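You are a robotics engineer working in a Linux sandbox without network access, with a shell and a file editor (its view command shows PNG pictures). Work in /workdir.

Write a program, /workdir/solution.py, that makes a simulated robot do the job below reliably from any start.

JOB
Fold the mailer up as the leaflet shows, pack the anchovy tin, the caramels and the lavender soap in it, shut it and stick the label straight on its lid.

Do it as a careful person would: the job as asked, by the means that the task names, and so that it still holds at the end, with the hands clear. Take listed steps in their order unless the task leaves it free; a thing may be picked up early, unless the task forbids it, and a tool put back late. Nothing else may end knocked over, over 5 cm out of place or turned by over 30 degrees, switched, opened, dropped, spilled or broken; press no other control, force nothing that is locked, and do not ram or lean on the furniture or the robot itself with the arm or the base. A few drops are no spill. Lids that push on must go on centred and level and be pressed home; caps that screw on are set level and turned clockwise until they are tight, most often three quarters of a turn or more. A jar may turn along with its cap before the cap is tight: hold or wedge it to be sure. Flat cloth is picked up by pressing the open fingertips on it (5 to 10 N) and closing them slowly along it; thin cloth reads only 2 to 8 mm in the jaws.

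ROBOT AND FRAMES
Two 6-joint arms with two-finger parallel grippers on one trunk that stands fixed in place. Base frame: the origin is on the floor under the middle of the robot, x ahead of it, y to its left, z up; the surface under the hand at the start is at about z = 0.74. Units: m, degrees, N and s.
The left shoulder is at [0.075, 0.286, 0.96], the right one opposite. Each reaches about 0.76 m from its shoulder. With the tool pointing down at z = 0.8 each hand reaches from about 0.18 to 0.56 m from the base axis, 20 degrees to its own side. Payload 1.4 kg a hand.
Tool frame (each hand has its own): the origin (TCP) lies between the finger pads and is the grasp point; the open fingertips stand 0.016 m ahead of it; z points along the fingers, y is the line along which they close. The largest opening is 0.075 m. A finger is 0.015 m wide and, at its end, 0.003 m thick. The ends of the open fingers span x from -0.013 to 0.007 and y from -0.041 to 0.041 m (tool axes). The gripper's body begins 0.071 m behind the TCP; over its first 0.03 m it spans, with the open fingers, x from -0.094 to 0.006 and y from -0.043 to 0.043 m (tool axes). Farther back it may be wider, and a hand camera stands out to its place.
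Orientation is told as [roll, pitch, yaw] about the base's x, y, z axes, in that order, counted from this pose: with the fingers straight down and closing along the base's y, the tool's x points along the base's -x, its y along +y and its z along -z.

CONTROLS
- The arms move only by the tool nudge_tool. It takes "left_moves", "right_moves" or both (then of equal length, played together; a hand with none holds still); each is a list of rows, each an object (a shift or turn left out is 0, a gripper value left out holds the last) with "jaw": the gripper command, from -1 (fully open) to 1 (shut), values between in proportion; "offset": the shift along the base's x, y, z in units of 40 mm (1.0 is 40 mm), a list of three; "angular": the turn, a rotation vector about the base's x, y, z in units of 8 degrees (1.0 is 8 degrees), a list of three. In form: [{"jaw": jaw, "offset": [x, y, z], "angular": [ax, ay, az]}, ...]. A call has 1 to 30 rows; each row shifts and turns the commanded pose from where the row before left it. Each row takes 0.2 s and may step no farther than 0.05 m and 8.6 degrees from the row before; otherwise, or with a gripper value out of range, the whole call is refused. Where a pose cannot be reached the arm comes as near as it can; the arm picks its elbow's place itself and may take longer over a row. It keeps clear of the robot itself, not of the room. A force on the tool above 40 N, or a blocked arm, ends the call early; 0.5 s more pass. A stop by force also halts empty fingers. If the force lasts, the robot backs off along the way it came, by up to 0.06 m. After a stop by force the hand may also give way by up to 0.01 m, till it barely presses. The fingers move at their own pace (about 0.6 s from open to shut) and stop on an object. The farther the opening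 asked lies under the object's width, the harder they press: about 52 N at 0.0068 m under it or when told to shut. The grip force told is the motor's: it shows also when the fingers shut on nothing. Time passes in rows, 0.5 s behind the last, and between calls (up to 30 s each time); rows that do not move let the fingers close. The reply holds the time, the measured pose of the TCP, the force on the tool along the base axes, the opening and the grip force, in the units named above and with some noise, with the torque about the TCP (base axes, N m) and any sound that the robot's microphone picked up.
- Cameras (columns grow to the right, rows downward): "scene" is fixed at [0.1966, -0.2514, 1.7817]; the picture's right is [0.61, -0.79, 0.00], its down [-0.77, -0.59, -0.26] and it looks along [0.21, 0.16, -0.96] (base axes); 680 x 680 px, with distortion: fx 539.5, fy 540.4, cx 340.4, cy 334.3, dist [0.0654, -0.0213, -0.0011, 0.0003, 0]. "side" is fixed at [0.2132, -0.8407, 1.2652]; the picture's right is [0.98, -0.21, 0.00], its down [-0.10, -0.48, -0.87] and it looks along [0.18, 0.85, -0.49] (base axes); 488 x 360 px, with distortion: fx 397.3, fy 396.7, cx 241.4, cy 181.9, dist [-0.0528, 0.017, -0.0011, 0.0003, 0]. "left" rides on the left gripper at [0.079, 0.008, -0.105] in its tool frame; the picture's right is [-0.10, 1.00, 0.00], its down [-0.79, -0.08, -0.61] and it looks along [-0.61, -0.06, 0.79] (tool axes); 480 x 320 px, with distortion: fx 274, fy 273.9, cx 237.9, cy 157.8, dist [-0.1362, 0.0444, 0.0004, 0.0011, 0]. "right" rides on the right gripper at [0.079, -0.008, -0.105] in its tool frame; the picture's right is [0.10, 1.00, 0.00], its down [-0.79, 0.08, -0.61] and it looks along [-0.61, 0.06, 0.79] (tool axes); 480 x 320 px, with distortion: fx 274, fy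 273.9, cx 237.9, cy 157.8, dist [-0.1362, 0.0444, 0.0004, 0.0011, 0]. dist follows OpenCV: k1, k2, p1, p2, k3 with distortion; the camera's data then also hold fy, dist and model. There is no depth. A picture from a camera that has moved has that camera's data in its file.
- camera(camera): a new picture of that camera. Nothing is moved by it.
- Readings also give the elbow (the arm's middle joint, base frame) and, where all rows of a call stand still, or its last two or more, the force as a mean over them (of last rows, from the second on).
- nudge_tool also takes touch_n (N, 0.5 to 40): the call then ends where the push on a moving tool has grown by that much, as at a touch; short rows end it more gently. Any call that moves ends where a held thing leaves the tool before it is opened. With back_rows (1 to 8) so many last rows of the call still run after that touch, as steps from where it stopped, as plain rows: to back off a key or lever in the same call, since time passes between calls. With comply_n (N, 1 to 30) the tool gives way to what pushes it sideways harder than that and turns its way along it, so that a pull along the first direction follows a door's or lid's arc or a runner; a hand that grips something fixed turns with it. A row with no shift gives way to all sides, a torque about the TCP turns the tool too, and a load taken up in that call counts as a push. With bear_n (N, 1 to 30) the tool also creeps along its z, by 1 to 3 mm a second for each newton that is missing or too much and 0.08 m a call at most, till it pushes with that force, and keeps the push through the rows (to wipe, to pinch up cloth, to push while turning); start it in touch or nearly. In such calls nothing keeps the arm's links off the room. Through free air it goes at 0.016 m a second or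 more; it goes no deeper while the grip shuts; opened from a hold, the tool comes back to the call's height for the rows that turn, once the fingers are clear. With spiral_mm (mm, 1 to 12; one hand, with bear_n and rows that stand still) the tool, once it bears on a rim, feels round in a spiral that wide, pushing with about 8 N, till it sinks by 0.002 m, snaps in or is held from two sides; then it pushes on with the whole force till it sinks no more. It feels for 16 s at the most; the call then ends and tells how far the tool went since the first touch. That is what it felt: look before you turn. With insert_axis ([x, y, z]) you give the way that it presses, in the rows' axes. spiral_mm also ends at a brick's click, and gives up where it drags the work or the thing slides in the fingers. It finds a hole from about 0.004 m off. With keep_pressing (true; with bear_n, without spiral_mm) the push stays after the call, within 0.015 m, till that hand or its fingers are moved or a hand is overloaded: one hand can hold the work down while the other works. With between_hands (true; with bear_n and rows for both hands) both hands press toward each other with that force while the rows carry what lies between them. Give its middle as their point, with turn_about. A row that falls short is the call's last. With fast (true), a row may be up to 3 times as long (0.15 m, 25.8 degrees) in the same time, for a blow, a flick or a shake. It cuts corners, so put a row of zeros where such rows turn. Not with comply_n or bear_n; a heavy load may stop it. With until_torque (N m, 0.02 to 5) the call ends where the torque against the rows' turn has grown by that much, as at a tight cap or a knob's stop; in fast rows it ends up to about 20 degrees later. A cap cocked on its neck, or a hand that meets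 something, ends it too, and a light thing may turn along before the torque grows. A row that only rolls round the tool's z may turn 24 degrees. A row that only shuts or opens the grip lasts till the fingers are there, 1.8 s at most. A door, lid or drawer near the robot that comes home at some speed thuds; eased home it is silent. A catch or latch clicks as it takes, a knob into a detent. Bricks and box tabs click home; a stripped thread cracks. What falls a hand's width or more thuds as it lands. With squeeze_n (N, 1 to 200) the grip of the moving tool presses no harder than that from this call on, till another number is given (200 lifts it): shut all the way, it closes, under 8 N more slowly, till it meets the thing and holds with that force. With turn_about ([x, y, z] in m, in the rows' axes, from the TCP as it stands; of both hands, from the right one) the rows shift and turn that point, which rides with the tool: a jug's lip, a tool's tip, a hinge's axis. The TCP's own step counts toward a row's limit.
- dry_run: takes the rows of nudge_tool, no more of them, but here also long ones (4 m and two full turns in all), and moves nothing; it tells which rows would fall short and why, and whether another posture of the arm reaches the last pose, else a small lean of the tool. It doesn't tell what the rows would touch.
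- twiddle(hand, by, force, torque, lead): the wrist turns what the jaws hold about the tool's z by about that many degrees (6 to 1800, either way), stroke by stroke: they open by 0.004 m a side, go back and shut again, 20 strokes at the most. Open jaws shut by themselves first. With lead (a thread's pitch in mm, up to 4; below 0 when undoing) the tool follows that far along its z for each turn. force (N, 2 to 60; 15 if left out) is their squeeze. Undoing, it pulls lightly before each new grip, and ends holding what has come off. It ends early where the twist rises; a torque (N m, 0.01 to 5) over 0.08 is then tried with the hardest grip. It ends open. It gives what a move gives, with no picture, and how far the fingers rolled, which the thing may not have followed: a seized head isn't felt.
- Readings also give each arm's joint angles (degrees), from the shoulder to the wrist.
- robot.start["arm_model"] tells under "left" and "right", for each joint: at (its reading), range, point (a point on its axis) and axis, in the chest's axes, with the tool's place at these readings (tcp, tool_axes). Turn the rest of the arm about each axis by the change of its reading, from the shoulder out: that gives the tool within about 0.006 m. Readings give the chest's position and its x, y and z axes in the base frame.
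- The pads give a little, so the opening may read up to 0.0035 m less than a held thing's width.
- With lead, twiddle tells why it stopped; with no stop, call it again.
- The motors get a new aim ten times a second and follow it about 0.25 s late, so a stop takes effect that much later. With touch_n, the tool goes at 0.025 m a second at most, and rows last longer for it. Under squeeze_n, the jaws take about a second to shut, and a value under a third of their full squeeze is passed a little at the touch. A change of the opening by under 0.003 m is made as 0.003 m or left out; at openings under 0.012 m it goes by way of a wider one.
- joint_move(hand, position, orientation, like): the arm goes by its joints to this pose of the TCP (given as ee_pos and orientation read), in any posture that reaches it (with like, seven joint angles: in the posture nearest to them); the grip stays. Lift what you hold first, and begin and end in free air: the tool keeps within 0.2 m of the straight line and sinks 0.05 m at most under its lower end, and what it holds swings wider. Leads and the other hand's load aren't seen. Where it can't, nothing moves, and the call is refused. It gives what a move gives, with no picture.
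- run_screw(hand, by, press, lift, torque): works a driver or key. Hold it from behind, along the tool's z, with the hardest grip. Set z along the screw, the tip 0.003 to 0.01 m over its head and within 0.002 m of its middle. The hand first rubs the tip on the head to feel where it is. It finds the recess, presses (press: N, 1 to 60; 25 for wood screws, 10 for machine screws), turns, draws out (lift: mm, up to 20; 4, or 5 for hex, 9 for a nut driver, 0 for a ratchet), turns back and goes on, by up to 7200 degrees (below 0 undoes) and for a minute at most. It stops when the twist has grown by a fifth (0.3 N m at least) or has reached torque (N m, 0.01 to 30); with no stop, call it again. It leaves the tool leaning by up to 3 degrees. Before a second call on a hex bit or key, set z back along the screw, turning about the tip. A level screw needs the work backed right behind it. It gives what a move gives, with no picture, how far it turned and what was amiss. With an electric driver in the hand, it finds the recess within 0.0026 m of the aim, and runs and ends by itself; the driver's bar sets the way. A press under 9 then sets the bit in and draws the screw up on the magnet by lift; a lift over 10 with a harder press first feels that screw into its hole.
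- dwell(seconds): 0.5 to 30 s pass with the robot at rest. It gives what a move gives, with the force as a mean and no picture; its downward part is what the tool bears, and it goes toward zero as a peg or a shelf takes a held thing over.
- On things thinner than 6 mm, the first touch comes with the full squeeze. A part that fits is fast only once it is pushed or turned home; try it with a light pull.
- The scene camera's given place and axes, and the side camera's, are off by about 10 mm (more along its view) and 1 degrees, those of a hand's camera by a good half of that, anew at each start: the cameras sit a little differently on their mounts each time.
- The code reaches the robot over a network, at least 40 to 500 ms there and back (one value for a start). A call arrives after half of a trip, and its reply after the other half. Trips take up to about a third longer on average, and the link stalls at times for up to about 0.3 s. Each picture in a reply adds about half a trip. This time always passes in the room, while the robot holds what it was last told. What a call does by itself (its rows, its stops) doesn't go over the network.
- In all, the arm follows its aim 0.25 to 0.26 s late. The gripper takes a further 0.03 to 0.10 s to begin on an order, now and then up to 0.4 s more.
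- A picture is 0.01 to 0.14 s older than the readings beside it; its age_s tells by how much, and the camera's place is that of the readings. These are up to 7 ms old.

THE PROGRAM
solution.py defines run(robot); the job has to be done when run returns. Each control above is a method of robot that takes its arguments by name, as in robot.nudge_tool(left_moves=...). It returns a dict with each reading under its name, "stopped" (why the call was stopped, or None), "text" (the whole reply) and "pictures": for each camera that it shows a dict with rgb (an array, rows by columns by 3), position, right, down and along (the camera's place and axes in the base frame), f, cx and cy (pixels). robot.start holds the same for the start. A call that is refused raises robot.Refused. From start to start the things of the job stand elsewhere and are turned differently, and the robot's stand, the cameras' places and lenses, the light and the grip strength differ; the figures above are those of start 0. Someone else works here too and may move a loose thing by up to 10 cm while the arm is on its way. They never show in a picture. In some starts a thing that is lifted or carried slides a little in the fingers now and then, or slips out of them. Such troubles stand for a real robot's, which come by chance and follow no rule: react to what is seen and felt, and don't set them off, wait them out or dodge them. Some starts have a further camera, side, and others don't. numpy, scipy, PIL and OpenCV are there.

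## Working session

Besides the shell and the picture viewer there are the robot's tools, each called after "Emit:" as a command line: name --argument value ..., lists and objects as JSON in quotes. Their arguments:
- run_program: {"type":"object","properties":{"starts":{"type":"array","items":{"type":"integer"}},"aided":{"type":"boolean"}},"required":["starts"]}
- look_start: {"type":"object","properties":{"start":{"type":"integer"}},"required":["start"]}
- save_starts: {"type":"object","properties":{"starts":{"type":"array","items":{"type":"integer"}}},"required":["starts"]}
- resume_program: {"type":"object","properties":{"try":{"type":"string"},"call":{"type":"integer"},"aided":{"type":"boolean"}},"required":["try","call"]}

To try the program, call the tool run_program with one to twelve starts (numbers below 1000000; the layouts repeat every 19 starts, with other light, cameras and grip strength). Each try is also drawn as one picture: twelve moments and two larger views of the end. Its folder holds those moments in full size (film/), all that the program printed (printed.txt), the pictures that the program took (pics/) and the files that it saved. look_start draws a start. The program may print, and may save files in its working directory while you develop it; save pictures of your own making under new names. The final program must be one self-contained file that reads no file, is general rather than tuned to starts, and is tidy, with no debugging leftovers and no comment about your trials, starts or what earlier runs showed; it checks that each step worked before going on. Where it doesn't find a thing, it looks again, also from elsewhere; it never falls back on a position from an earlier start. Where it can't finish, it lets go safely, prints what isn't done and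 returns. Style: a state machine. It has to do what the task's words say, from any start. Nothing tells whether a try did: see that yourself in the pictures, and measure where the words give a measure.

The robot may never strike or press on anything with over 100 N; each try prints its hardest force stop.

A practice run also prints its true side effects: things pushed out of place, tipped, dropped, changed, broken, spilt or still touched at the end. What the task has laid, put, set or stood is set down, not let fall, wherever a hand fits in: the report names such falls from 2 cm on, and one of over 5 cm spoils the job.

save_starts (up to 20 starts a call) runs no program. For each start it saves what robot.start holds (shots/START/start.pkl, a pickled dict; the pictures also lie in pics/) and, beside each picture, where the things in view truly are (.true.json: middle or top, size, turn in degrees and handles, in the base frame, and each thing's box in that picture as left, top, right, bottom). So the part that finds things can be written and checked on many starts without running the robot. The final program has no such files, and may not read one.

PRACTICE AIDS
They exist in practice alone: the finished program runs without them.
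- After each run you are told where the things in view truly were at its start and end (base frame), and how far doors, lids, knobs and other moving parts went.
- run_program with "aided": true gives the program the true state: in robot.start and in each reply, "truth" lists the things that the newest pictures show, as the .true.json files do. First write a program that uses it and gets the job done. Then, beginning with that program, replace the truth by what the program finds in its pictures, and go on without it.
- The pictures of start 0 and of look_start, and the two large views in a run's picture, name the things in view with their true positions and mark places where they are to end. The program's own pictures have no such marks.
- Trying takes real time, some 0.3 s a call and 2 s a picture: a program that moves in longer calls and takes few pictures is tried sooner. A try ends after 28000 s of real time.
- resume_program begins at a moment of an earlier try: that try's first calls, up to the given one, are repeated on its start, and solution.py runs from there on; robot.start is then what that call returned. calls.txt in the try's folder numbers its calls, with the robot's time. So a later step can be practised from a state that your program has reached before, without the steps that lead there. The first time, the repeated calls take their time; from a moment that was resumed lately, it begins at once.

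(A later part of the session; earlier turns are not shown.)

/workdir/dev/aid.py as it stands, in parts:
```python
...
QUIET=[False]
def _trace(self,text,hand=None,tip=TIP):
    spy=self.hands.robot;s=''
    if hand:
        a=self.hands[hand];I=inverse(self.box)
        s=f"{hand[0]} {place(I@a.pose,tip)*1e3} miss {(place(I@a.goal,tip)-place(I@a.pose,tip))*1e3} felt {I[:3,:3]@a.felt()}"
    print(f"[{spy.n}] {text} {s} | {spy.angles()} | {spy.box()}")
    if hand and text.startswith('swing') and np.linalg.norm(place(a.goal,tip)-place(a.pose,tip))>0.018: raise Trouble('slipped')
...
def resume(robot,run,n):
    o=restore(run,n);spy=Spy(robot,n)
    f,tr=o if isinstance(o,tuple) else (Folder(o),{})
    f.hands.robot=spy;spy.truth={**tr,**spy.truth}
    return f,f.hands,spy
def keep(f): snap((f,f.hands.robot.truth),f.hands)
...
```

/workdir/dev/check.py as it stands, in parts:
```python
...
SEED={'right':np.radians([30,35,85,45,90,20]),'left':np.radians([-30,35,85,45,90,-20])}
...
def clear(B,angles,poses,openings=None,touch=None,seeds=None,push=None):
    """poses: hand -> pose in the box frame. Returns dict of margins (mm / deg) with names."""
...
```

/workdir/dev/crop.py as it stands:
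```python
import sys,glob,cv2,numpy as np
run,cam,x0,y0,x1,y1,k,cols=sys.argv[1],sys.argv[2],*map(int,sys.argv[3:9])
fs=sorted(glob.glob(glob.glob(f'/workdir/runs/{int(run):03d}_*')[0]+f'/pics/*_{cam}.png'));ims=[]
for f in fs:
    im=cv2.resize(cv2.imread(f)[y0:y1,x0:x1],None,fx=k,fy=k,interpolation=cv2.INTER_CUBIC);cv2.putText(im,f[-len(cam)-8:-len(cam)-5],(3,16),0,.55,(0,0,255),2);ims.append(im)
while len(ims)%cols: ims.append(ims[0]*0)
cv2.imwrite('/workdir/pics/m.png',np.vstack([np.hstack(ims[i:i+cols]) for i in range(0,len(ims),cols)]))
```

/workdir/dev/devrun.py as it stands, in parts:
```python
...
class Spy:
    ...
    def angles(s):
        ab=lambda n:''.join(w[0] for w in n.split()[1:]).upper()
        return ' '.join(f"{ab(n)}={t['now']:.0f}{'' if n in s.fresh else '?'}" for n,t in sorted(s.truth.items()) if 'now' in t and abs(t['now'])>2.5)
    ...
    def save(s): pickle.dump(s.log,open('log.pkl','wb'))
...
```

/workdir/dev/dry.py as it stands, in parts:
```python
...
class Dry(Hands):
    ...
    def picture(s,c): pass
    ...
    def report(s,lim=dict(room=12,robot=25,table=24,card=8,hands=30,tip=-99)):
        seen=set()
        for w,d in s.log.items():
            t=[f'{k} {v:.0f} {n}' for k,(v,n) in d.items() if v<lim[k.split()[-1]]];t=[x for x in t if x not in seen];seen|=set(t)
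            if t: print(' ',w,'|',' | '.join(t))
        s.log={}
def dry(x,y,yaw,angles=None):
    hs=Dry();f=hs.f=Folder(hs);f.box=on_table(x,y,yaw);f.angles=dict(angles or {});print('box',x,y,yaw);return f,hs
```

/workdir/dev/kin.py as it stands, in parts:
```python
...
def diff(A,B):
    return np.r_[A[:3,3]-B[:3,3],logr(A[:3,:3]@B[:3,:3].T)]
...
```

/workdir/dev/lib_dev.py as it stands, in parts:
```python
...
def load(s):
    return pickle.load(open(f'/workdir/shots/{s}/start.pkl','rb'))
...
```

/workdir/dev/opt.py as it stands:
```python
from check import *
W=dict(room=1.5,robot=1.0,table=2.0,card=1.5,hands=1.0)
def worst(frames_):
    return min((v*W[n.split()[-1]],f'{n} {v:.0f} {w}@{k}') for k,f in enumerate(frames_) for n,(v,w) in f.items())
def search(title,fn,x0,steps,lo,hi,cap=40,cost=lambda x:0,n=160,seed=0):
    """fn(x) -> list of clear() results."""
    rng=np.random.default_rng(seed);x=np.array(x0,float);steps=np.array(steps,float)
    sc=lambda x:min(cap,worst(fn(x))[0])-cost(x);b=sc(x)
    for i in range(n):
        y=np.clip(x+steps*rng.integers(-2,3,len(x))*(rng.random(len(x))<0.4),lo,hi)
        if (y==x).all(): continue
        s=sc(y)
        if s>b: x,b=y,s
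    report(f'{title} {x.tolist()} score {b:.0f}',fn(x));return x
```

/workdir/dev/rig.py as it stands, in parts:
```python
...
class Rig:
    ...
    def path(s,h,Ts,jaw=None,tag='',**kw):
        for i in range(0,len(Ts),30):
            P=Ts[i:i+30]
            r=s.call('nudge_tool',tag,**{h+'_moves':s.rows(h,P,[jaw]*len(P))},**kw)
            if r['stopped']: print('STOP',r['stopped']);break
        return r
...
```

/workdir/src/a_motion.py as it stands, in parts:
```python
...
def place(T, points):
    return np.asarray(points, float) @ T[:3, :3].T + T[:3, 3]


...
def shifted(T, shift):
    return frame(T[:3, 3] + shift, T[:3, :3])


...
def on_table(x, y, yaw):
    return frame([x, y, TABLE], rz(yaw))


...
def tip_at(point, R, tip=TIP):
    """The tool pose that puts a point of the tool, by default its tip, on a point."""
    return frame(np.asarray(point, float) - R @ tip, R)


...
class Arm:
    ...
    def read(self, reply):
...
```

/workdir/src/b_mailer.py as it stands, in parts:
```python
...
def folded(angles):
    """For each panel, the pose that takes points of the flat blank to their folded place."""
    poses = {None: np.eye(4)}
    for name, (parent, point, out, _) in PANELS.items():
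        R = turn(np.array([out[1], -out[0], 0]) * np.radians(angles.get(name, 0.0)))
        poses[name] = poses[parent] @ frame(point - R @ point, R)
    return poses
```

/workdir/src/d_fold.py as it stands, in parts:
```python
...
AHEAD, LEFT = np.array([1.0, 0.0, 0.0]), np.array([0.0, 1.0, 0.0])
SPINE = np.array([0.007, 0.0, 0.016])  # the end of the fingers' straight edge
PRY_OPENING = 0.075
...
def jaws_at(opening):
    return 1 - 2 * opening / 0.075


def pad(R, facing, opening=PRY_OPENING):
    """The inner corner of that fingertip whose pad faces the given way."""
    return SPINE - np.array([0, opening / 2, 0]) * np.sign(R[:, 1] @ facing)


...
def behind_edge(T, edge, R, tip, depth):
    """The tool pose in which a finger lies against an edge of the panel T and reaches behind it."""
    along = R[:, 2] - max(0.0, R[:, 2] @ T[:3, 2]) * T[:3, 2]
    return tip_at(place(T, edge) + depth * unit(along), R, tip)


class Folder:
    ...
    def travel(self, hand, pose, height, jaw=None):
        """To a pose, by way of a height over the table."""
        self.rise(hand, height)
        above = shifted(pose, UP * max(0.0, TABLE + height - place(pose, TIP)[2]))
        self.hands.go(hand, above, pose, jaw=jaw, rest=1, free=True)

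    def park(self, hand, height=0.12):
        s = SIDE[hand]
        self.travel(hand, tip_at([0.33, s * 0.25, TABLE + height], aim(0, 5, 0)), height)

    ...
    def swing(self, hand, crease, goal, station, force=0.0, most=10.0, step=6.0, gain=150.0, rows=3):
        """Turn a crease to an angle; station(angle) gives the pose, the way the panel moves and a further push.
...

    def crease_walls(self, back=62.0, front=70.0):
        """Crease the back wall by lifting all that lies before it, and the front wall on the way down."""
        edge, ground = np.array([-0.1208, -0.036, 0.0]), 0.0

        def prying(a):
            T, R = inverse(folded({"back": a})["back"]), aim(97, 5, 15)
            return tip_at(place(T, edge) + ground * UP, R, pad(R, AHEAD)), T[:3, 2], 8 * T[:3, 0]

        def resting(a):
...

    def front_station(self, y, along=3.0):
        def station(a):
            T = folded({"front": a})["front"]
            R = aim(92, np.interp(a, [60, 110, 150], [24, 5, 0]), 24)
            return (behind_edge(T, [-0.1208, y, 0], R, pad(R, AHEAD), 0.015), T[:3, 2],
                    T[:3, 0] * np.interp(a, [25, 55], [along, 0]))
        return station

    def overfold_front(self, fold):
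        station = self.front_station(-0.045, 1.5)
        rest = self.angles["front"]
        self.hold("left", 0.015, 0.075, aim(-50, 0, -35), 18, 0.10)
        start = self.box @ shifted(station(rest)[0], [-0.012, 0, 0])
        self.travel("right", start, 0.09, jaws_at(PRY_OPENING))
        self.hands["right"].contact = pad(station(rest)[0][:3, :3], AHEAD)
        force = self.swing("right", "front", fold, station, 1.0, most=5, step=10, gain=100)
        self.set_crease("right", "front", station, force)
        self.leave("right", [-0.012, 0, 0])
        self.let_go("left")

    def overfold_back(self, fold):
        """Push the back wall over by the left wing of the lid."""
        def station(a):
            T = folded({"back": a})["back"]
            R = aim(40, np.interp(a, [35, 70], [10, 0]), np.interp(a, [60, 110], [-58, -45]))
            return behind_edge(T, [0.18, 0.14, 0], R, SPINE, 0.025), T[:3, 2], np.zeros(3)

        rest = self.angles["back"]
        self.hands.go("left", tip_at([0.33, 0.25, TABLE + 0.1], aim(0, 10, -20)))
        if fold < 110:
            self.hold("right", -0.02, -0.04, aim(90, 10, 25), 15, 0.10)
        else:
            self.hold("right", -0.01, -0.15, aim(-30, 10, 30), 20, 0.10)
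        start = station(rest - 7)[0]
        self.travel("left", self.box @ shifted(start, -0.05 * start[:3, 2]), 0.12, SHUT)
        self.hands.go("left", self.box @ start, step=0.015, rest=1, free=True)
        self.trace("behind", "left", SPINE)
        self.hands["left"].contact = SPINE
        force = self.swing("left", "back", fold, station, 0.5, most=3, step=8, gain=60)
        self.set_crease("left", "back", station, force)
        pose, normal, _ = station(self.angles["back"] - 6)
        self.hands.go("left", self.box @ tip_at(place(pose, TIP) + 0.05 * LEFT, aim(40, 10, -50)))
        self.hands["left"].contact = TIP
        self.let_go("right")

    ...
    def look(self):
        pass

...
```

```bash
cd /workdir; head -14 runs/036*/printed.txt; python3 -c "
import pickle
L=pickle.load(open('runs/036_start5/log.pkl','rb'))
for l in L:
    r=l['r']
    if l['n']>=369 and 'right_opening' in r: print(l['n'],r['clock'],r['right_opening'],r['right_grip_force'],r['right_ft_force'],r['right_wrist_torque'],[(t['name'][7:],t['now']) for t in r['truth'] if 'now' in t and 'right' in t['name']])
"; ls runs/036*/pics; python3 dev/crop.py 36 side 150 110 310 240 4 3
```

```text
[352] under r [  -2.5 -213.7    3.1] miss [ 2.5 -0.1 -0.1] felt [ 0.5  2.1 -1.7] | BW=72 FW=75 LBE=81 LFE=84 RBE=83 RFE=85 RIW=18 | 381 -11 741 y-6 t0
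[353] lifted r [  -2.  -212.1    4.9] miss [4.2 8.2 6. ] felt [-0.   1.9  5.3] | BW=72 FW=75 LBE=81 LFE=84 RBE=83 RFE=85 RIW=20 | 381 -11 741 y-6 t0
[354] lifted r [  -2.2 -199.8   23.4] miss [4.4 2.4 2.8] felt [0.5 2.2 0.6] | BW=72 FW=75 LBE=81 LFE=84 RBE=83 RFE=85 RIW=31 RWT=9 | 381 -11 741 y-6 t0
[355] lifted r [  -2.2 -192.    36.9] miss [4.3 3.  4.4] felt [0.3 2.4 0.1] | BW=72 FW=75 LBE=81 LFE=84 RBE=83 RFE=85 RIW=34 ROW=4 RWT=11 | 381 -11 741 y-6 t0
[356] pinched 0.0026 r [  -2.8 -183.4   50.2] miss [0.8 4.9 4.8] felt [-0.8 -0.1  2.6] | BW=72 FW=75 LBE=81 LFE=84 RBE=83 RFE=85 RIW=28 ROW=16 RWT=9 | 381 -11 741 y-6 t0
[357] raised r [  -2.6 -156.8   83.2] miss [0.6 9.9 3.1] felt [-0.2  3.7 -1.4] | BW=72 FW=75 LBE=81 LFE=84 RBE=83 RFE=85 RIW=25 ROW=41 RWT=8 | 381 -11 741 y-6 t0
[358] raised r [  -2.3 -100.4  107.1] miss [ 0.3 -0.2 -7.2] felt [ 0.6  1.5 -3.9] | BW=72 FW=75 LBE=81 LFE=84 RBE=87 RFE=88 RIW=11 ROW=84 | 381 -11 741 y-6 t0
[359] held r [  -2.2 -100.4  107.1] miss [ 0.2 -0.2 -7.2] felt [ 1.   1.7 -5.6] | BW=72 FW=75 LBE=81 LFE=84 RBE=87 RFE=88 RIW=11 ROW=84 | 381 -11 741 y-6 t0
[364] see  | BW=72 FW=75 LBE=81 LFE=84 RBE=83? RFE=85 RIW=17 ROW=45 | 381 -11 741 y-6 t0
--- snapshot at call 364
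[366] rolled [155.  92. 208.  39.] 0.0746 r [   0.2 -179.9   66.5] miss [-0.2 -1.6 -1. ] felt [-0.4 -0.1 -0.1] | BW=72 FW=75 LBE=81 LFE=84 RBE=83 RFE=85 RIW=17 ROW=54 | 381 -11 741 y-6 t0
[367] rolled [120. 106. 173.  53.] 0.0746 r [   0.6 -142.7   83.3] miss [-0.6 -3.8 -3.8] felt [-0.3  0.5 -0.9] | BW=72 FW=75 LBE=81 LFE=84 RBE=83 RFE=85 RIW=18 ROW=74 | 381 -11 741 y-6 t0
[368] rolled [ 86. 109. 137.  54.] 0.0746 r [  -1.1 -105.9   85.8] miss [ 1.1 -5.6 -4.3] felt [-0.5 -0.7  0.8] | BW=72 FW=75 LBE=81 LFE=84 RBE=89 RFE=89 RIW=21 ROW=89 RWT=4 | 381 -11 741 y-6 t0
[369] rolled [ 68. 100. 118.  47.] 0.0746 r [ -0.8 -88.3  76.2] miss [ 0.8 -4.7 -2.7] felt [-0.4  0.3 -1.5] | BW=72 FW=75 LBE=81 LFE=84 RBE=94 RFE=95 RIW=32 ROW=92 RWT=11 | 381 -11 741 y-6 t0
369 656.8 0.0746 0.1 [-4.1, -2.9, 3.9] [0.07, 0.08, 0.06] [('right wall top', 11.1), ('right inner wall', 31.8), ('right outer wall', 91.5), ('right front ear', 94.7), ('right back ear', 93.9)]
370 658.9 0.062 0.3 [-4.7, -3.3, 3.7] [0.1, -0.13, 0.09] [('right wall top', 16.3), ('right inner wall', 42.6), ('right outer wall', 94.5), ('right front ear', 106.5), ('right back ear', 103.9)]
371 660.9 0.0512 1.4 [-3.2, -3.1, 2.5] [0.06, -0.06, 0.02] [('right wall top', 17.8), ('right inner wall', 65.0), ('right outer wall', 95.0), ('right front ear', 111.1), ('right back ear', 106.1)]
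372 662.5 0.0438 1.0 [-4.4, -3.5, 4.0] [0.14, -0.01, -0.04] [('right wall top', 17.6), ('right inner wall', 87.2), ('right outer wall', 94.9), ('right front ear', 110.1), ('right back ear', 105.3)]
373 664.9 0.0338 7.6 [-2.1, -2.2, 2.0] [0.14, -0.08, 0.03] [('right wall top', 12.6), ('right inner wall', 114.5), ('right outer wall', 90.5), ('right front ear', 91.3), ('right back ear', 91.1)]
374 666.5 0.0314 23.4 [-6.8, -8.3, 14.1] [0.76, -0.04, 0.19] [('right wall top', 17.4), ('right inner wall', 113.6), ('right outer wall', 90.7), ('right front ear', 91.7), ('right back ear', 91.5)]
375 668.0 0.0312 21.4 [-7.4, -7.4, 15.4] [0.94, -0.02, 0.13] [('right wall top', 20.8), ('right inner wall', 111.3), ('right outer wall', 91.2), ('right front ear', 93.1), ('right back ear', 93.0)]
376 670.2 0.031 20.7 [-0.7, 0.9, 12.6] [0.47, 0.1, -0.13] [('right wall top', 21.7), ('right inner wall', 111.2), ('right outer wall', 90.9), ('right front ear', 92.4), ('right back ear', 92.3)]
379 672.8 0.029 32.0 [-0.1, 2.1, 12.4] [0.3, 0.12, -0.13] [('right wall top', 22.6), ('right inner wall', 113.3), ('right outer wall', 89.6), ('right front ear', 89.5), ('right back ear', 89.4)]
380 675.5 0.0284 28.8 [-0.1, 2.3, 11.8] [0.19, 0.09, -0.15] [('right wall top', 22.7), ('right inner wall', 114.3), ('right outer wall', 89.6), ('right front ear', 89.4), ('right back ear', 89.4)]
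406_side.json
406_side.png
420_scene.json
420_scene.png
421_side.json
421_side.png
434_scene.json
434_scene.png
435_side.json
435_side.png
438_scene.json
438_scene.png
439_side.json
439_side.png
```

View /workdir/pics/m.png

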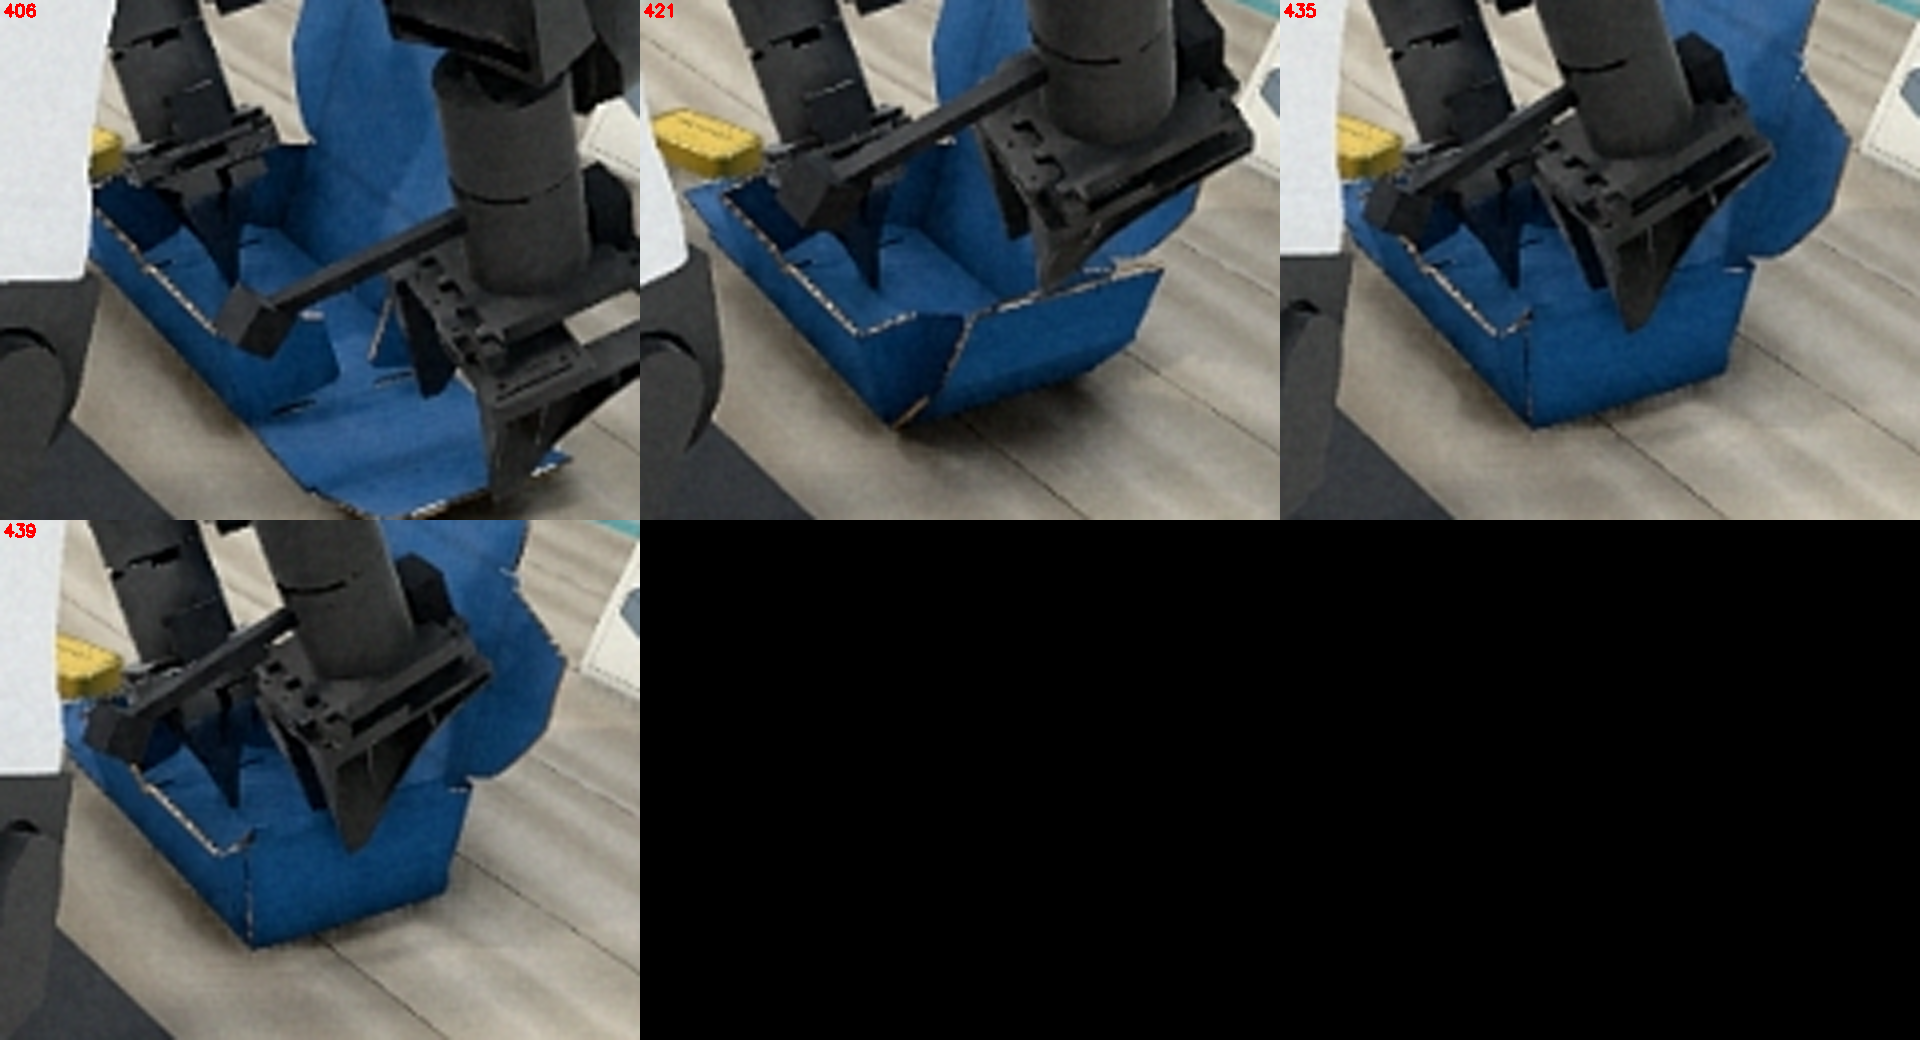

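```bash
cd /workdir; cat dev/exp_walls.py; cut -c1-150 runs/032*/printed.txt | grep -v '^---' | awk '{print}' | sed -e 's/ | 3[0-9][0-9] .*//' | sed -n '18,200p' | sed -e 's/miss.*felt/felt/' ; grep -E "see|held" runs/033*/printed.txt | sed -e 's/ [lr] \[.*\] |/|/' | cut -c1-120
```

```text
import sys; sys.path.insert(0,'/workdir/dev')
from aid import *
def run(robot):
    f,hs,spy=resume(robot,17,24)
    try:
        f.let_go('left');f.look()
        f.crease_walls();f.look();keep(f)
        if f.angles['front']<20: return
        f.overfold_front(140);f.look();keep(f)
        f.overfold_back(100);f.look();keep(f)
        f.overfold_back(145);f.look();keep(f)
    except Trouble as e: print('TROUBLE',e)
    finally: spy.save()
[63] swing 23 force 1.0 r [-100.2  -23.8   57.8] felt [ 2.4 -1.  -0.1] | BW=22 FW=2 LOW=2 ROW=2
[64] swing 31 force 0.9 r [-91.2 -24.2  76.7] felt [ 2.1 -0.9 -0.1] | BW=28 FW=4 LOW=2 ROW=2
[65] swing 39 force 1.1 r [-78.7 -24.4  96.3] felt [ 1.7 -1.1  0.7] | BW=35 FW=4 LOW=2 ROW=2
[66] swing 47 force 1.3 r [-63.1 -24.1 113.9] felt [ 1.5 -1.2  1.1] | BW=43 FW=5 LOW=2 ROW=2?
[67] swing 54 force 1.5 r [-38.4 -24.3 134.1] felt [ 0.8 -0.8  1. ] | BW=53 FW=5 LOW=2 ROW=2? | 402 -15 789 y-6 t53
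[68] swing 62 force 1.4 r [-17.6 -23.8 146.5] felt [ 0.6 -1.1  1.3] | BW=61 FW=5 LOW=2 ROW=2? | 409 -16 794 y-6 t61
[69] held r [-17.  -24.  146.9] felt [ 0.7 -0.9  1.1] | BW=61 FW=5 LOW=2 ROW=2? | 409 -16 794 y-6 t62
[70] eased r [-90.4 -30.4  77.3] felt [ 0.8  0.7 -1.5] | BW=30 FW=1 LOW=2 ROW=2
[74] over l [23.  19.1 29.7] felt [0.3 0.1 0. ] | BW=30 FW=1 LOW=1 ROW=1
[75] tipped r [-112.3  -27.7    3.8] felt [-0.1 -0.1  0.3] | BW=28 FW=1 LOW=1 ROW=1
[76] pressed r [-111.4  -28.8    5.9] felt [ 3.1 -0.5  1.7] | BW=28 FW=16 LOW=1 ROW=1
[77] swing 24 force 2.5 r [-110.1  -28.7    9.4] felt [ 3.2 -0.7  1.4] | BW=28 FW=19 LOW=1 ROW=1
[78] swing 28 force 3.0 r [-108.6  -28.5   13.8] felt [ 3.5 -0.5  1.4] | BW=28 FW=23 LOW=1 ROW=1
[79] swing 32 force 3.4 r [-107.1  -28.5   17.2] felt [ 3.  -1.3  3.6] | BW=28 FW=26 LOW=1 ROW=1
[80] swing 36 force 3.9 r [-105.3  -28.4   20.9] felt [ 3.6 -0.7  2. ] | BW=28 FW=30 LOW=1 ROW=1
[81] swing 40 force 4.4 r [-102.1  -28.1   26.3] felt [ 4.2 -0.1  0.6] | BW=28 FW=35 LOW=1 ROW=1
[83] swing 48 force 2.5 r [-100.3  -28.4   29. ] felt [ 2.1 -1.5  3.5] | BW=28 FW=39 LOW=1 ROW=1
[84] swing 55 force 3.1 r [-94.7 -28.2  35.6] felt [ 3.  -0.9  2.3] | BW=28 FW=46 LOW=1 ROW=1
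[85] swing 62 force 3.7 r [-88.4 -28.2  40.9] felt [ 4.2 -0.3  0.6] | BW=28 FW=54 LOW=1 ROW=1
[86] swing 70 force 4.3 r [-71.4 -27.6  48.9] felt [ 3.2 -0.   0.2] | BW=28 FW=73 LOW=1 ROW=1
[87] held r [-70.4 -27.6  49.1] felt [ 2.9 -0.1  1.1] | BW=28 FW=74 LOW=1 ROW=1
[88] eased r [-102.3  -28.6   24.5] felt [-0.4 -0.3  0.8] | BW=28 FW=41 LOW=1 ROW=1
[94] see  | BW=28 FW=41 LOW=1 ROW=1
[101] swing 51 force 1.0 r [-94.5 -36.   35.4] felt [ 1.2 -0.4 -0.3] | BW=28 FW=49 LOW=1 ROW=1
[102] swing 60 force 1.1 r [-88.7 -35.8  40.5] felt [ 1.5 -0.7 -0.1] | BW=28 FW=56 LOW=1 ROW=1
[103] swing 70 force 1.5 r [-78.8 -36.2  45.7] felt [ 1.2 -1.2  1.8] | BW=28 FW=67 LOW=1 ROW=1
[104] swing 80 force 1.8 r [-73.  -36.   48.1] felt [ 2.3 -0.8  1.3] | BW=28 FW=74 LOW=1 ROW=1
[105] swing 90 force 2.2 r [-65.9 -36.1  49.9] felt [ 2.9 -0.9  0.9] | BW=28 FW=81 LOW=1 ROW=1
[106] swing 100 force 2.8 r [-53.6 -36.1  50.2] felt [ 2.8 -0.8  0.4] | BW=28 FW=95 LOW=1 ROW=1
[107] swing 110 force 3.0 r [-43.2 -36.1  48.5] felt [ 2.6 -0.8  0.1] | BW=28 FW=108 LOW=1 ROW=1
[108] swing 120 force 3.0 r [-35.3 -36.2  45.1] felt [ 2.6 -0.2 -1.4] | BW=28 FW=118 LOW=1 ROW=1
[109] swing 130 force 3.0 r [-28.  -36.3  40.4] felt [ 2.1 -0.3 -1.8] | BW=28 FW=129
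[110] swing 140 force 3.0 r [-23.9 -36.3  36.7] felt [ 2.3  0.2 -2.4] | BW=28 FW=135 LFE=-1 RFE=-1
[111] held r [-23.7 -36.3  36.6] felt [ 2.4  0.4 -3.5] | BW=28 FW=135 LFE=-2 RFE=-2
[112] eased r [-69.8 -37.6  48.4] felt [ 0.6  0.4 -0.9] | BW=28 FW=80 LFE=-1 RFE=-1
[118] see  | BW=28? FW=80 LFE=-1 RFE=-1
[126] behind l [183.2 122.8  43.9] felt [-0.6 -1.1 -1.1] | BW=28 FW=80 LFE=-1? RFE=-1
[127] swing 36 force 0.5 l [160.6 117.8  54.8] felt [-0.8  0.5  0.4] | BW=33 FW=80 LFE=-1? LLW=3 RFE=-1
[128] swing 44 force 0.7 l [149.4 118.1  67.2] felt [-1.6  0.6  0.5] | BW=39 FW=80 LFE=-1? LLW=6 L=1 RFE=-1
[129] swing 52 force 0.9 l [134.7 118.4  79.4] felt [-1.6  0.4  0.6] | BW=46 FW=80 LFE=-1? LLW=8 L=2 RFE=-1
[130] swing 60 force 0.9 l [121.4 118.4  88.1] felt [-1.2  0.3  0.5] | BW=52 FW=80 LFE=-1? LLW=10 L=3 RFE=-1
[131] swing 68 force 1.1 l [105.8 118.3  95.4] felt [-1.9  0.8  0.9] | BW=58 FW=80 LFE=-1? LLW=14 L=4 RFE=-1
[132] swing 76 force 1.2 l [ 87.1 118.7 101.2] felt [-0.9  0.3  0.4] | BW=67 FW=80 LFE=-1? LLW=15 L=4 RFE=-1
[133] swing 84 force 1.1 l [ 72.3 119.5 104. ] felt [-1.1  0.4  0.2] | BW=76 FW=80 LFE=-1? LLW=13 L=4? RFE=-1
[134] swing 92 force 1.0 l [ 56.1 119.5 104.8] felt [-0.9  0.5  0.1] | BW=86 FW=80 LFE=-1? LLW=12 L=4? RFE=-1
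[135] swing 100 force 1.0 l [ 40.7 119.9 103.2] felt [-1.   0.9  0.5] | BW=94 FW=80 LFE=-1? LLW=12 L=4? RFE=-1
[136] held l [ 40.8 120.  103.1] felt [-1.2  1.1  0.9] | BW=95 FW=80 LFE=-1? LLW=11 L=4? RFE=-1
[137] eased l [124.9 118.4  77.1] felt [ 1.5 -0.2  0.3] | BW=52 FW=80 LFE=-1? LLW=2 L=1 RFE=-1
[143] see  | BW=49 FW=80 LFE=-1? LLW=1 L=1? RFE=-1
[151] behind l [146.7 116.7  62.6] felt [0.8 0.4 0.2] | BW=49 FW=80? LFE=-1? LLW=1 L=1 RFE=-1
[152] swing 56 force 0.5 l [130.1 117.   88.4] felt [-1.8  1.   0.4] | BW=53 FW=80? LFE=-1? LLW=2 L=1 RFE=-1
[153] swing 64 force 0.5 l [116.1 118.3  94.2] felt [-0.6  0.2  0.1] | BW=53? FW=80? LFE=-1? LLW=3 L=1 RFE=-1
[154] swing 71 force 0.7 l [100.7 119.3  99.9] felt [-0.4 -0.1 -0.1] | BW=53? FW=80? LFE=-1? LLW=5 L=1 RFE=-1
[155] swing 78 force 0.7 l [ 85.  120.1 104.1] felt [-0.1 -0.3 -0.2] | BW=53? FW=80? LFE=-1? LLW=6 L=1 RFE=-1
[156] swing 86 force 0.8 l [ 70.5 120.4 106.3] felt [-1.1  0.1  0. ] | BW=53? FW=80? LFE=-1? LLW=8 L=2 RFE=-1
[157] swing 93 force 0.8 l [ 57.3 121.2 105.7] felt [-1.6  0.3  0.2] | BW=53? FW=80? LFE=-1? LLW=8 L=2? RFE=-1
[158] swing 101 force 1.0 l [ 44.3 121.6 104.5] felt [-1.5  0.1 -0.1] | BW=53? FW=80? LFE=-1? LLW=8 L=2? RFE=-1
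[159] swing 108 force 1.2 l [ 31.7 121.8 101.8] felt [-1.1 -0.1 -0.5] | BW=53? FW=80? LFE=-1? LLW=8 L=2? RFE=-1
[160] swing 115 force 1.4 l [ 17.7 121.8  97. ] felt [-1.3 -0.1 -0.6] | BW=53? FW=80? LFE=-1? LLW=8 L=2? RFE=-1
[161] swing 123 force 1.5 l [  5.3 122.1  90.6] felt [-1.  -0.4 -0.5] | BW=53? FW=80? LFE=-1? LLW=8 L=2? RFE=-1
[162] swing 130 force 1.6 l [ -6.7 122.1  82. ] felt [-1.  -0.6 -0.7] | BW=53? FW=80? LFE=-1 LLW=8 L=2? RFE=-1
[163] swing 138 force 1.7 l [-16.6 122.1  72.9] felt [-0.9 -1.1 -1. ] | BW=53? FW=80? LFE=-1 LLW=8 L=2? RFE=-1
[164] swing 145 force 1.7 l [-22.9 121.1  66.2] felt [-1.4 -0.9 -1.1] | BW=53? FW=80? LBE=-1 LFE=-1 LLW=13 L=2? RBE=-1 RFE=-1 | 
[165] held l [-24.1 121.2  65.2] felt [-1.4 -0.7 -0.7] | BW=53? FW=80? LBE=-2 LFE=-1 LLW=13 L=2? RBE=-2 RFE=-1
[166] eased l [ 73.9 119.5 100.6] felt [-0.9  1.   1.2] | BW=53? FW=80? LBE=-1 LFE=-1? LLW=2 L=2 RBE=-1 RFE=-1
[172] see  | BW=53? FW=80? LBE=-1 LFE=-1? LLW=2 L=2? RBE=-1 RFE=-1
[180] see  | BW=53? FW=80? | 381 -12 742 y-6 t0
[205] held| BW=73 FW=80 LBE=137 | 381 -12 741 y-6 t0
[216] see  | BW=73? FW=80? LBE=81? | 381 -12 741 y-6 t0
[241] held| BW=73 FW=76 LBE=81 LFE=142 | 381 -11 741 y-6 t0
[252] see  | BW=73? FW=76? LBE=81? LFE=84 | 381 -11 741 y-6 t0
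[277] held| BW=72 FW=76 LBE=81 LFE=84 RBE=140 | 381 -11 741 y-6 t0
[288] see  | BW=72? FW=76? LBE=81? LFE=84 RBE=83 | 381 -11 741 y-6 t0
[313] held| BW=72 FW=75 LBE=81 LFE=84 RBE=83 RFE=143 | 381 -12 741 y-6 t0
[324] see  | BW=72? FW=75? LBE=81? LFE=84 RBE=83 RFE=85 | 381 -12 741 y-6 t0
```

```bash
cd /workdir/dev; python3 - <<'E'
s=open('aid.py').read()
s=s.replace("    spy=self.hands.robot;s=''\n","    spy=self.hands.robot;s=''\n    if QUIET[0] and text.split()[0] in ('swing','down','edge','lifted','under','eased','behind','over','tipped','pressed') and not (text.startswith('swing') and np.linalg.norm(place(self.hands[hand].goal,tip)-place(self.hands[hand].pose,tip))>0.018): return\n    if text=='held':\n        for c in ('side','scene'): self.hands.picture(c)\n")
open('aid.py','w').write(s)
E
cat > t6.py <<'E'
from dry import *
for pose in ((0.381,-0.012,-6),(0.378,0,4)):
    f,hs=dry(*pose,{'front':41,'back':28})
    f.overfold_front(168);f.angles['front']=93;f.overfold_back(100);hs.report();f.overfold_back(168);hs.report()
E
python3 t6.py
cat > ../solution.py <<'E'
import sys; sys.path.insert(0,'/workdir/dev')
from aid import *
def run(robot):
    f,hs,spy=resume(robot,32,94);QUIET[0]=True
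    try:
        f.overfold_front(168);f.look();keep(f)
        f.overfold_back(100);f.look();keep(f)
        f.overfold_back(168);f.park('left');f.park('right');f.look();keep(f)
    except Trouble as e: print('TROUBLE',e)
    finally: spy.save()
E
```

```text
box 0.381 -0.012 -6
  overfold_front:212/swing | hands 14 rail/rail
  overfold_front:213/set_crease | hands 16 rail/rail
  overfold_back:227/hold | r card 0 finger/front
  overfold_back:231/travel | l room -2 j3
  overfold_back:232 | l room 4 j4 | l table 6 rail
  overfold_back:235/swing | l table 24 rail | l card 2 finger/left wing | r card -2 j5/tuck
  overfold_back:235/swing | l card -2 finger/left front ear
  overfold_back:236/set_crease | l card 1 finger/left wing
box 0.378 0 4
  overfold_front:212/swing | hands 14 rail/rail
  overfold_front:213/set_crease | hands 16 rail/rail
  overfold_back:227/hold | r card 0 finger/front
  overfold_back:232 | l table 6 rail
  overfold_back:235/swing | l table 24 rail | l card 2 finger/left wing | r card -10 j5/tuck
  overfold_back:235/swing | l card -2 finger/left front ear
  overfold_back:236/set_crease | l card 1 finger/left wing
```

```bash
cd /workdir/dev; cat > o_back.py <<'E'
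from opt import *
import sys
BOX=[on_table(0.381,-0.012,-6),on_table(0.376,0.003,4)]
def left(x):
    out=[]
    for B in BOX:
        seeds=dict(SEED)
        for a in (21,35,55,80,110,140,160):
            ang={'front':93,'back':a};T=folded(ang)['back'];R=aim(*[np.interp(a,[25,75,150],x[k:9:3]) for k in range(3)])
            P=behind_edge(T,[0.18,0.14,0],R,SPINE,0.025)
            if a==21: out.append(clear(B,ang,{'left':shifted(P,-0.04*P[:3,2])},touch={'left':['left wing']},seeds=seeds))
            c=clear(B,ang,{'left':P},touch={'left':['left wing']},seeds=seeds)
            if a>=140: c.pop('l card',0)
            if 'l table' in c: c['l table']=(c['l table'][0]-17,c['l table'][1])
            if a<60: c['slope room']=(18+(np.degrees(np.arcsin(-R[:,2]@T[:3,2]))-12)*-1,'')
            out.append(c)
    return out
def hold(angs):
    def fn(x):
        out=[]
        for B in BOX:
            for a in angs:
                ang={'front':93,'back':a,'right wing':0};T=folded(ang)['back']
                P=behind_edge(T,[0.18,0.14,0],aim(20,0,-45),SPINE,0.025)
                c=clear(B,ang,{'left':P,'right':tip_at([x[0]/1e3,x[1]/1e3,CARD],aim(*x[2:5]))},push={'right':[0,0,-18]},seeds=dict(SEED))
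                out.append({k:v for k,v in c.items() if k[0]!='l'})
        return out
    return fn
if sys.argv[1]=='l':
    report('old',left([40,10,-58,40,0,-53,40,0,-45]))
    search('left',left,[10,10,-58,20,0,-50,20,0,-45],[8,4,3]*3,[-60,-20,-70]*3,[80,40,-30]*3,cap=24,n=170,cost=lambda x:0.01*np.abs(np.diff(x.reshape(3,3),axis=0)).sum())
else:
    search('h1',hold((60,103)),[-5,-50,90,10,25],[4,8,10,4,4],[-45,-90,-70,-10,0],[40,0,150,40,45],cap=30,n=120)
    search('h2',hold((120,140,156)),[-10,-160,-30,10,35],[6,6,10,4,4],[-20,-200,-70,-20,0],[45,-150,150,40,50],cap=30,n=150,cost=lambda x:-0.05*x[1])
E
(python3 o_back.py l & python3 o_back.py h; wait)
```

```text
h1 [3.0, -90.0, 110.0, 10.0, 45.0] score 17 | r table 16 cam@0 | r card 11 rail/right wing@1
h2 [-16.0, -150.0, -30.0, 2.0, 39.0] score 22 | r table 19 finger@3 | r card 24 tip/right back ear@5
old | l room 3 j2@0 | l table -11 rail@1 | l card 34 tip/lid@12 | slope room -2 @1
left [18.0, 14.0, -64.0, 28.0, -8.0, -53.0, 28.0, 4.0, -54.0] score 4 | l room 8 j3@3 | l table 9 body@9 | l card 33 tip/lid@5 | slope room 3 @1
```

```bash
cd /workdir/dev; cat > t6.py <<'E'
from dry import *
for back in (62,72,80):
  for pose in ((0.381,-0.012,-6),(0.378,0,4)):
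    f,hs=dry(*pose,{})
    f.crease_walls(back);hs.report(dict(room=8,robot=15,table=18,card=-1,hands=22,tip=-99))
E
python3 t6.py; python3 - <<'E'
s=open('o_back.py').read()
s=s.replace("(21,35,55","(31,40,55").replace("a==21","a==31").replace("[0.18,0.14,0],R,SPINE,0.025","[0.185,0.14,0],R,SPINE,np.interp(a,[35,60],[0.016,0.025])").replace("[25,75,150]","[30,75,150]")
open('o_back.py','w').write(s)
E
python3 o_back.py l
```

```text
box 0.381 -0.012 -6
  crease_walls:182 | l card -15 cam/left front ear | r card -6 finger/front
box 0.378 0 4
  crease_walls:182 | l card -15 cam/left front ear | r card -6 finger/front
box 0.381 -0.012 -6
  crease_walls:182 | l card -26 cam/left front ear | r card -13 finger/front
box 0.378 0 4
  crease_walls:182 | l card -26 cam/left front ear | r card -13 finger/front
box 0.381 -0.012 -6
  crease_walls:169/swing | l card -4 cam/left inner
  crease_walls:179 | l card -3 cam/left outer
  crease_walls:182 | l card -24 cam/left front ear | r card -13 finger/front
box 0.378 0 4
  crease_walls:169/swing | l card -4 cam/left inner
  crease_walls:179 | l card -3 cam/left outer
  crease_walls:182 | l card -24 cam/left front ear | r card -13 finger/front
old | l room 7 j3@0 | l table 15 rail@1 | l card 34 tip/lid@12 | slope room -1 @1
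left [2.0, 14.0, -70.0, 4.0, -4.0, -70.0, 12.0, -4.0, -63.0] score 12 | l room 13 j4@3 | l table 12 rail@7 | l card 30 tip/lid@4 | slope room 8 @1
```

```bash
cd /workdir; python3 - <<'E'
p='src/d_fold.py';s=open(p).read()
s=s.replace("def crease_walls(self, back=62.0,","def crease_walls(self, back=72.0,")
s=s.replace('''    def front_station(self, y, along=3.0):''','''    def front_station(self, y, along=3.0, opening=PRY_OPENING):''')
s=s.replace("R, pad(R, AHEAD), 0.015), T[:3, 2],","R, pad(R, AHEAD, opening), 0.015), T[:3, 2],")
s=s.replace("self.front_station(-0.045, 1.5)","self.front_station(-0.06, 1.5, 0.04)").replace("0.09, jaws_at(PRY_OPENING))","0.09, jaws_at(0.04))").replace("pad(station(rest)[0][:3, :3], AHEAD)\n        force = self.swing(\"right\", \"front\", fold","pad(station(rest)[0][:3, :3], AHEAD, 0.04)\n        force = self.swing(\"right\", \"front\", fold")
s=s.replace('''            R = aim(40, np.interp(a, [35, 70], [10, 0]), np.interp(a, [60, 110], [-58, -45]))
            return behind_edge(T, [0.18, 0.14, 0], R, SPINE, 0.025), T[:3, 2], np.zeros(3)''','''            R = aim(30, np.interp(a, [35, 70], [10, 0]), np.interp(a, [60, 110], [-58, -45]))
            return behind_edge(T, [0.185, 0.14, 0], R, SPINE, np.interp(a, [35, 60], [0.016, 0.025])), T[:3, 2], np.zeros(3)''')
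s=s.replace('self.hold("right", -0.01, -0.15, aim(-30, 10, 30), 20, 0.10)','self.hold("right", -0.016, -0.15, aim(-30, 2, 39), 20, 0.10)')
s=s.replace('''        start = station(rest - 7)[0]
        self.travel("left", self.box @ shifted(start, -0.05 * start[:3, 2]), 0.12, SHUT)
''','''        start = station(rest - 6)[0]
        self.hands.go("left", self.box @ shifted(start, 0.06 * LEFT + 0.01 * UP), jaw=SHUT)
''')
s=s.replace("aim(40, 10, -50)","aim(30, 10, -50)")
open(p,'w').write(s)
E
cd dev; cat > t6.py <<'E'
from dry import *
for pose in ((0.381,-0.012,-6),(0.378,0,4)):
    f,hs=dry(*pose,{'front':41,'back':35})
    f.overfold_back(100);f.park('left');f.angles['back']=52;f.overfold_front(168);f.angles['front']=93;hs.report();f.overfold_back(156);hs.report()
E
python3 t6.py
cat > ../solution.py <<'E'
import sys; sys.path.insert(0,'/workdir/dev')
from aid import *
def run(robot):
    f,hs,spy=resume(robot,32,94);QUIET[0]=True
    try:
        f.overfold_back(100);f.park('left');f.look();keep(f)
        f.overfold_front(168);f.look();keep(f)
        f.overfold_back(168);f.park('left');f.park('right');f.look();keep(f)
    except Trouble as e: print('TROUBLE',e)
    finally: spy.save()
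E
```

```text
box 0.381 -0.012 -6
  overfold_back:231 | l room -90 
  overfold_back:235/swing | l card 2 finger/left wing | r card -2 j5/tuck
  overfold_front:210/travel | r robot 22 rail
  overfold_front:212/swing | hands 29 rail/rail
  overfold_back:231 | l room -90 
  overfold_back:232 | l room -2 j3
  overfold_back:235/swing | l card 2 finger/left wing
box 0.378 0 4
  overfold_back:235/swing | l card 2 finger/left wing | r card -10 j5/tuck
  overfold_front:212/swing | hands 29 rail/rail
  overfold_back:235/swing | l card 2 finger/left wing
```

```bash
cd /workdir; sed -i 's/np.interp(a, \[35, 70\], \[10, 0\])/np.interp(a, [45, 80], [16, 3])/; s/self.hold("right", -0.02, -0.04, aim(90, 10, 25), 15, 0.10)/self.hold("right", -0.025, -0.045, aim(90, 16, 28), 15, 0.10)/; s/0.06 \* LEFT + 0.01 \* UP/0.045 * LEFT/; s/aim(30, 10, -50)/aim(30, 16, -50)/' src/d_fold.py; cd dev; python3 t6.py
```

```text
box 0.381 -0.012 -6
  overfold_back:235/swing | l card 2 finger/left wing
  overfold_back:236/set_crease | l card 3 finger/left wing
  overfold_front:210/travel | r robot 22 rail
  overfold_front:212/swing | hands 29 rail/rail
  overfold_back:235/swing | l card 2 finger/left wing
  overfold_back:236/set_crease | l card 1 finger/left wing
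box 0.378 0 4
  overfold_back:235/swing | l card 2 finger/left wing
  overfold_back:236/set_crease | l card 3 finger/left wing
  overfold_front:212/swing | hands 29 rail/rail
  overfold_back:235/swing | l card 2 finger/left wing
  overfold_back:236/set_crease | l card 1 finger/left wing
```

Emit:
resume_program --try "runs/032_start5" --call 94 --aided true

```text
start 5: the program ran to its end; ended at 232 s after 47 calls; force stops 0; side effects: gp box is still touched; gp box front is still touched; picture: runs/037_start5/film.png
truly, at the start (base frame, m): mailer middle [0.387, -0.059, 0.741], turned -102.0 degrees; anchovy tin middle [0.393, 0.273, 0.749], turned -74.0 degrees; mailer inside top [0.391, -0.06, 0.743], turned -102.0 degrees; caramels middle [0.613, 0.199, 0.749], turned 107.0 degrees; lavender soap middle [0.326, -0.37, 0.749], turned 77.0 degrees; label middle [0.448, -0.416, 0.815], turned -95.0 degrees; mailer left front ear middle [0.326, 0.078, 0.741], turned to -0.0 degrees (shut 90.0, open 0.0); mailer front wall middle [0.299, -0.04, 0.741], turned to 0.0 degrees (shut 90.0, open 0.0); mailer left outer wall middle [0.415, 0.068, 0.741], turned to -0.0 degrees (shut 90.0, open 0.0); mailer right front ear middle [0.274, -0.159, 0.741], turned to -0.0 degrees (shut 90.0, open 0.0); mailer left wall top middle [0.422, 0.102, 0.741], turned to 0.0 degrees (shut 90.0, open 0.0); mailer right outer wall middle [0.359, -0.186, 0.741], turned to -0.0 degrees (shut 90.0, open 0.0); mailer right wall top middle [0.352, -0.22, 0.741], turned to 0.0 degrees (shut 90.0, open 0.0); mailer left inner wall middle [0.429, 0.135, 0.741], turned to 0.0 degrees (shut 90.0, open 0.0); mailer right inner wall middle [0.345, -0.254, 0.741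], turned to 0.0 degrees (shut 90.0, open 0.0); mailer right back ear middle [0.448, -0.197, 0.741], turned to 0.0 degrees (shut 90.0, open 0.0)
truly, at the end (base frame, m): mailer middle [0.382, -0.012, 0.741], turned -96.0 degrees; anchovy tin middle [0.393, 0.273, 0.749], turned -74.0 degrees; mailer inside top [0.386, -0.013, 0.743], turned -96.0 degrees; caramels middle [0.613, 0.196, 0.749], turned 107.0 degrees; lavender soap middle [0.326, -0.37, 0.749], turned 77.0 degrees; label middle [0.448, -0.416, 0.815], turned -95.0 degrees; mailer left outer wall middle [0.395, 0.117, 0.742], turned to 0.1 degrees (shut 90.0, open 0.0); mailer left front ear middle [0.354, 0.109, 0.768], turned to -28.0 degrees (shut 90.0, open 0.0); mailer front wall middle [0.349, -0.009, 0.758], turned to 147.4 degrees (shut 90.0, open 0.0); mailer left back ear middle [0.474, 0.1, 0.763], turned to 0.1 degrees (shut 90.0, open 0.0); mailer right front ear middle [0.329, -0.126, 0.768], turned to -28.0 degrees (shut 90.0, open 0.0); mailer left wall top middle [0.399, 0.151, 0.742], turned to -0.0 degrees (shut 90.0, open 0.0); mailer right outer wall middle [0.368, -0.142, 0.742], turned to 0.1 degrees (shut 90.0, open 0.0); mailer back wall middle [0.462, -0.021, 0.765], turned to 46.7 degrees (shut 90.0, open 0.0); mailer right back ear middle [0.448, -0.141, 0.763], turned to 0.0 degrees (shut 90.0, open 0.0); mailer left inner wall middle [0.403, 0.186, 0.742], turned to -0.0 degrees (shut 90.0, open 0.0)
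truly, parts that move: mailer left front ear turns from 90 (shut) to 0 (open) degrees: -0 at the start, -28 to -0 on the way, -28 at the end; mailer front wall turns from 90 (shut) to 0 (open) degrees: 0 at the start, 0 to 147.4 on the way, 147.4 at the end; mailer left outer wall turns from 90 (shut) to 0 (open) degrees: -0 at the start, -0 to 2.6 on the way, 0.1 at the end; mailer right front ear turns from 90 (shut) to 0 (open) degrees: -0 at the start, -28 to -0 on the way, -28 at the end; mailer left wall top turns from 90 (shut) to 0 (open) degrees: 0 at the start, 0 to 0 on the way, -0 at the end; mailer right outer wall turns from 90 (shut) to 0 (open) degrees: -0 at the start, -0 to 2.5 on the way, 0.1 at the end; mailer right wall top turns from 90 (shut) to 0 (open) degrees: 0 at the start, 0 to 0 on the way, -0 at the end; mailer left inner wall turns from 90 (shut) to 0 (open) degrees: 0 at the start, 0 to 0 on the way, -0 at the end
[113] held l [ 41.7 125.2 111.3] miss [-0.3 -3.7 -2.1] felt [-1.9 -1.6 -1. ] | BW=91 FW=41 LLW=15 L=5? | 381 -12 741 y-6 t0
[122] see  | BW=47 FW=41 LLW=4? | 381 -12 741 y-6 t0
--- snapshot at call 122
[141] swing 168 force 5.0 r [-15.6 -53.7  28.9] miss [ 10.5   7.3 -14.6] felt [  2.9   3.3 -14.5] | BW=47 FW=147 LFE=-27 LLW=4? RFE=-27 | 382 -12 741 y-6 t0
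TROUBLE slipped
```

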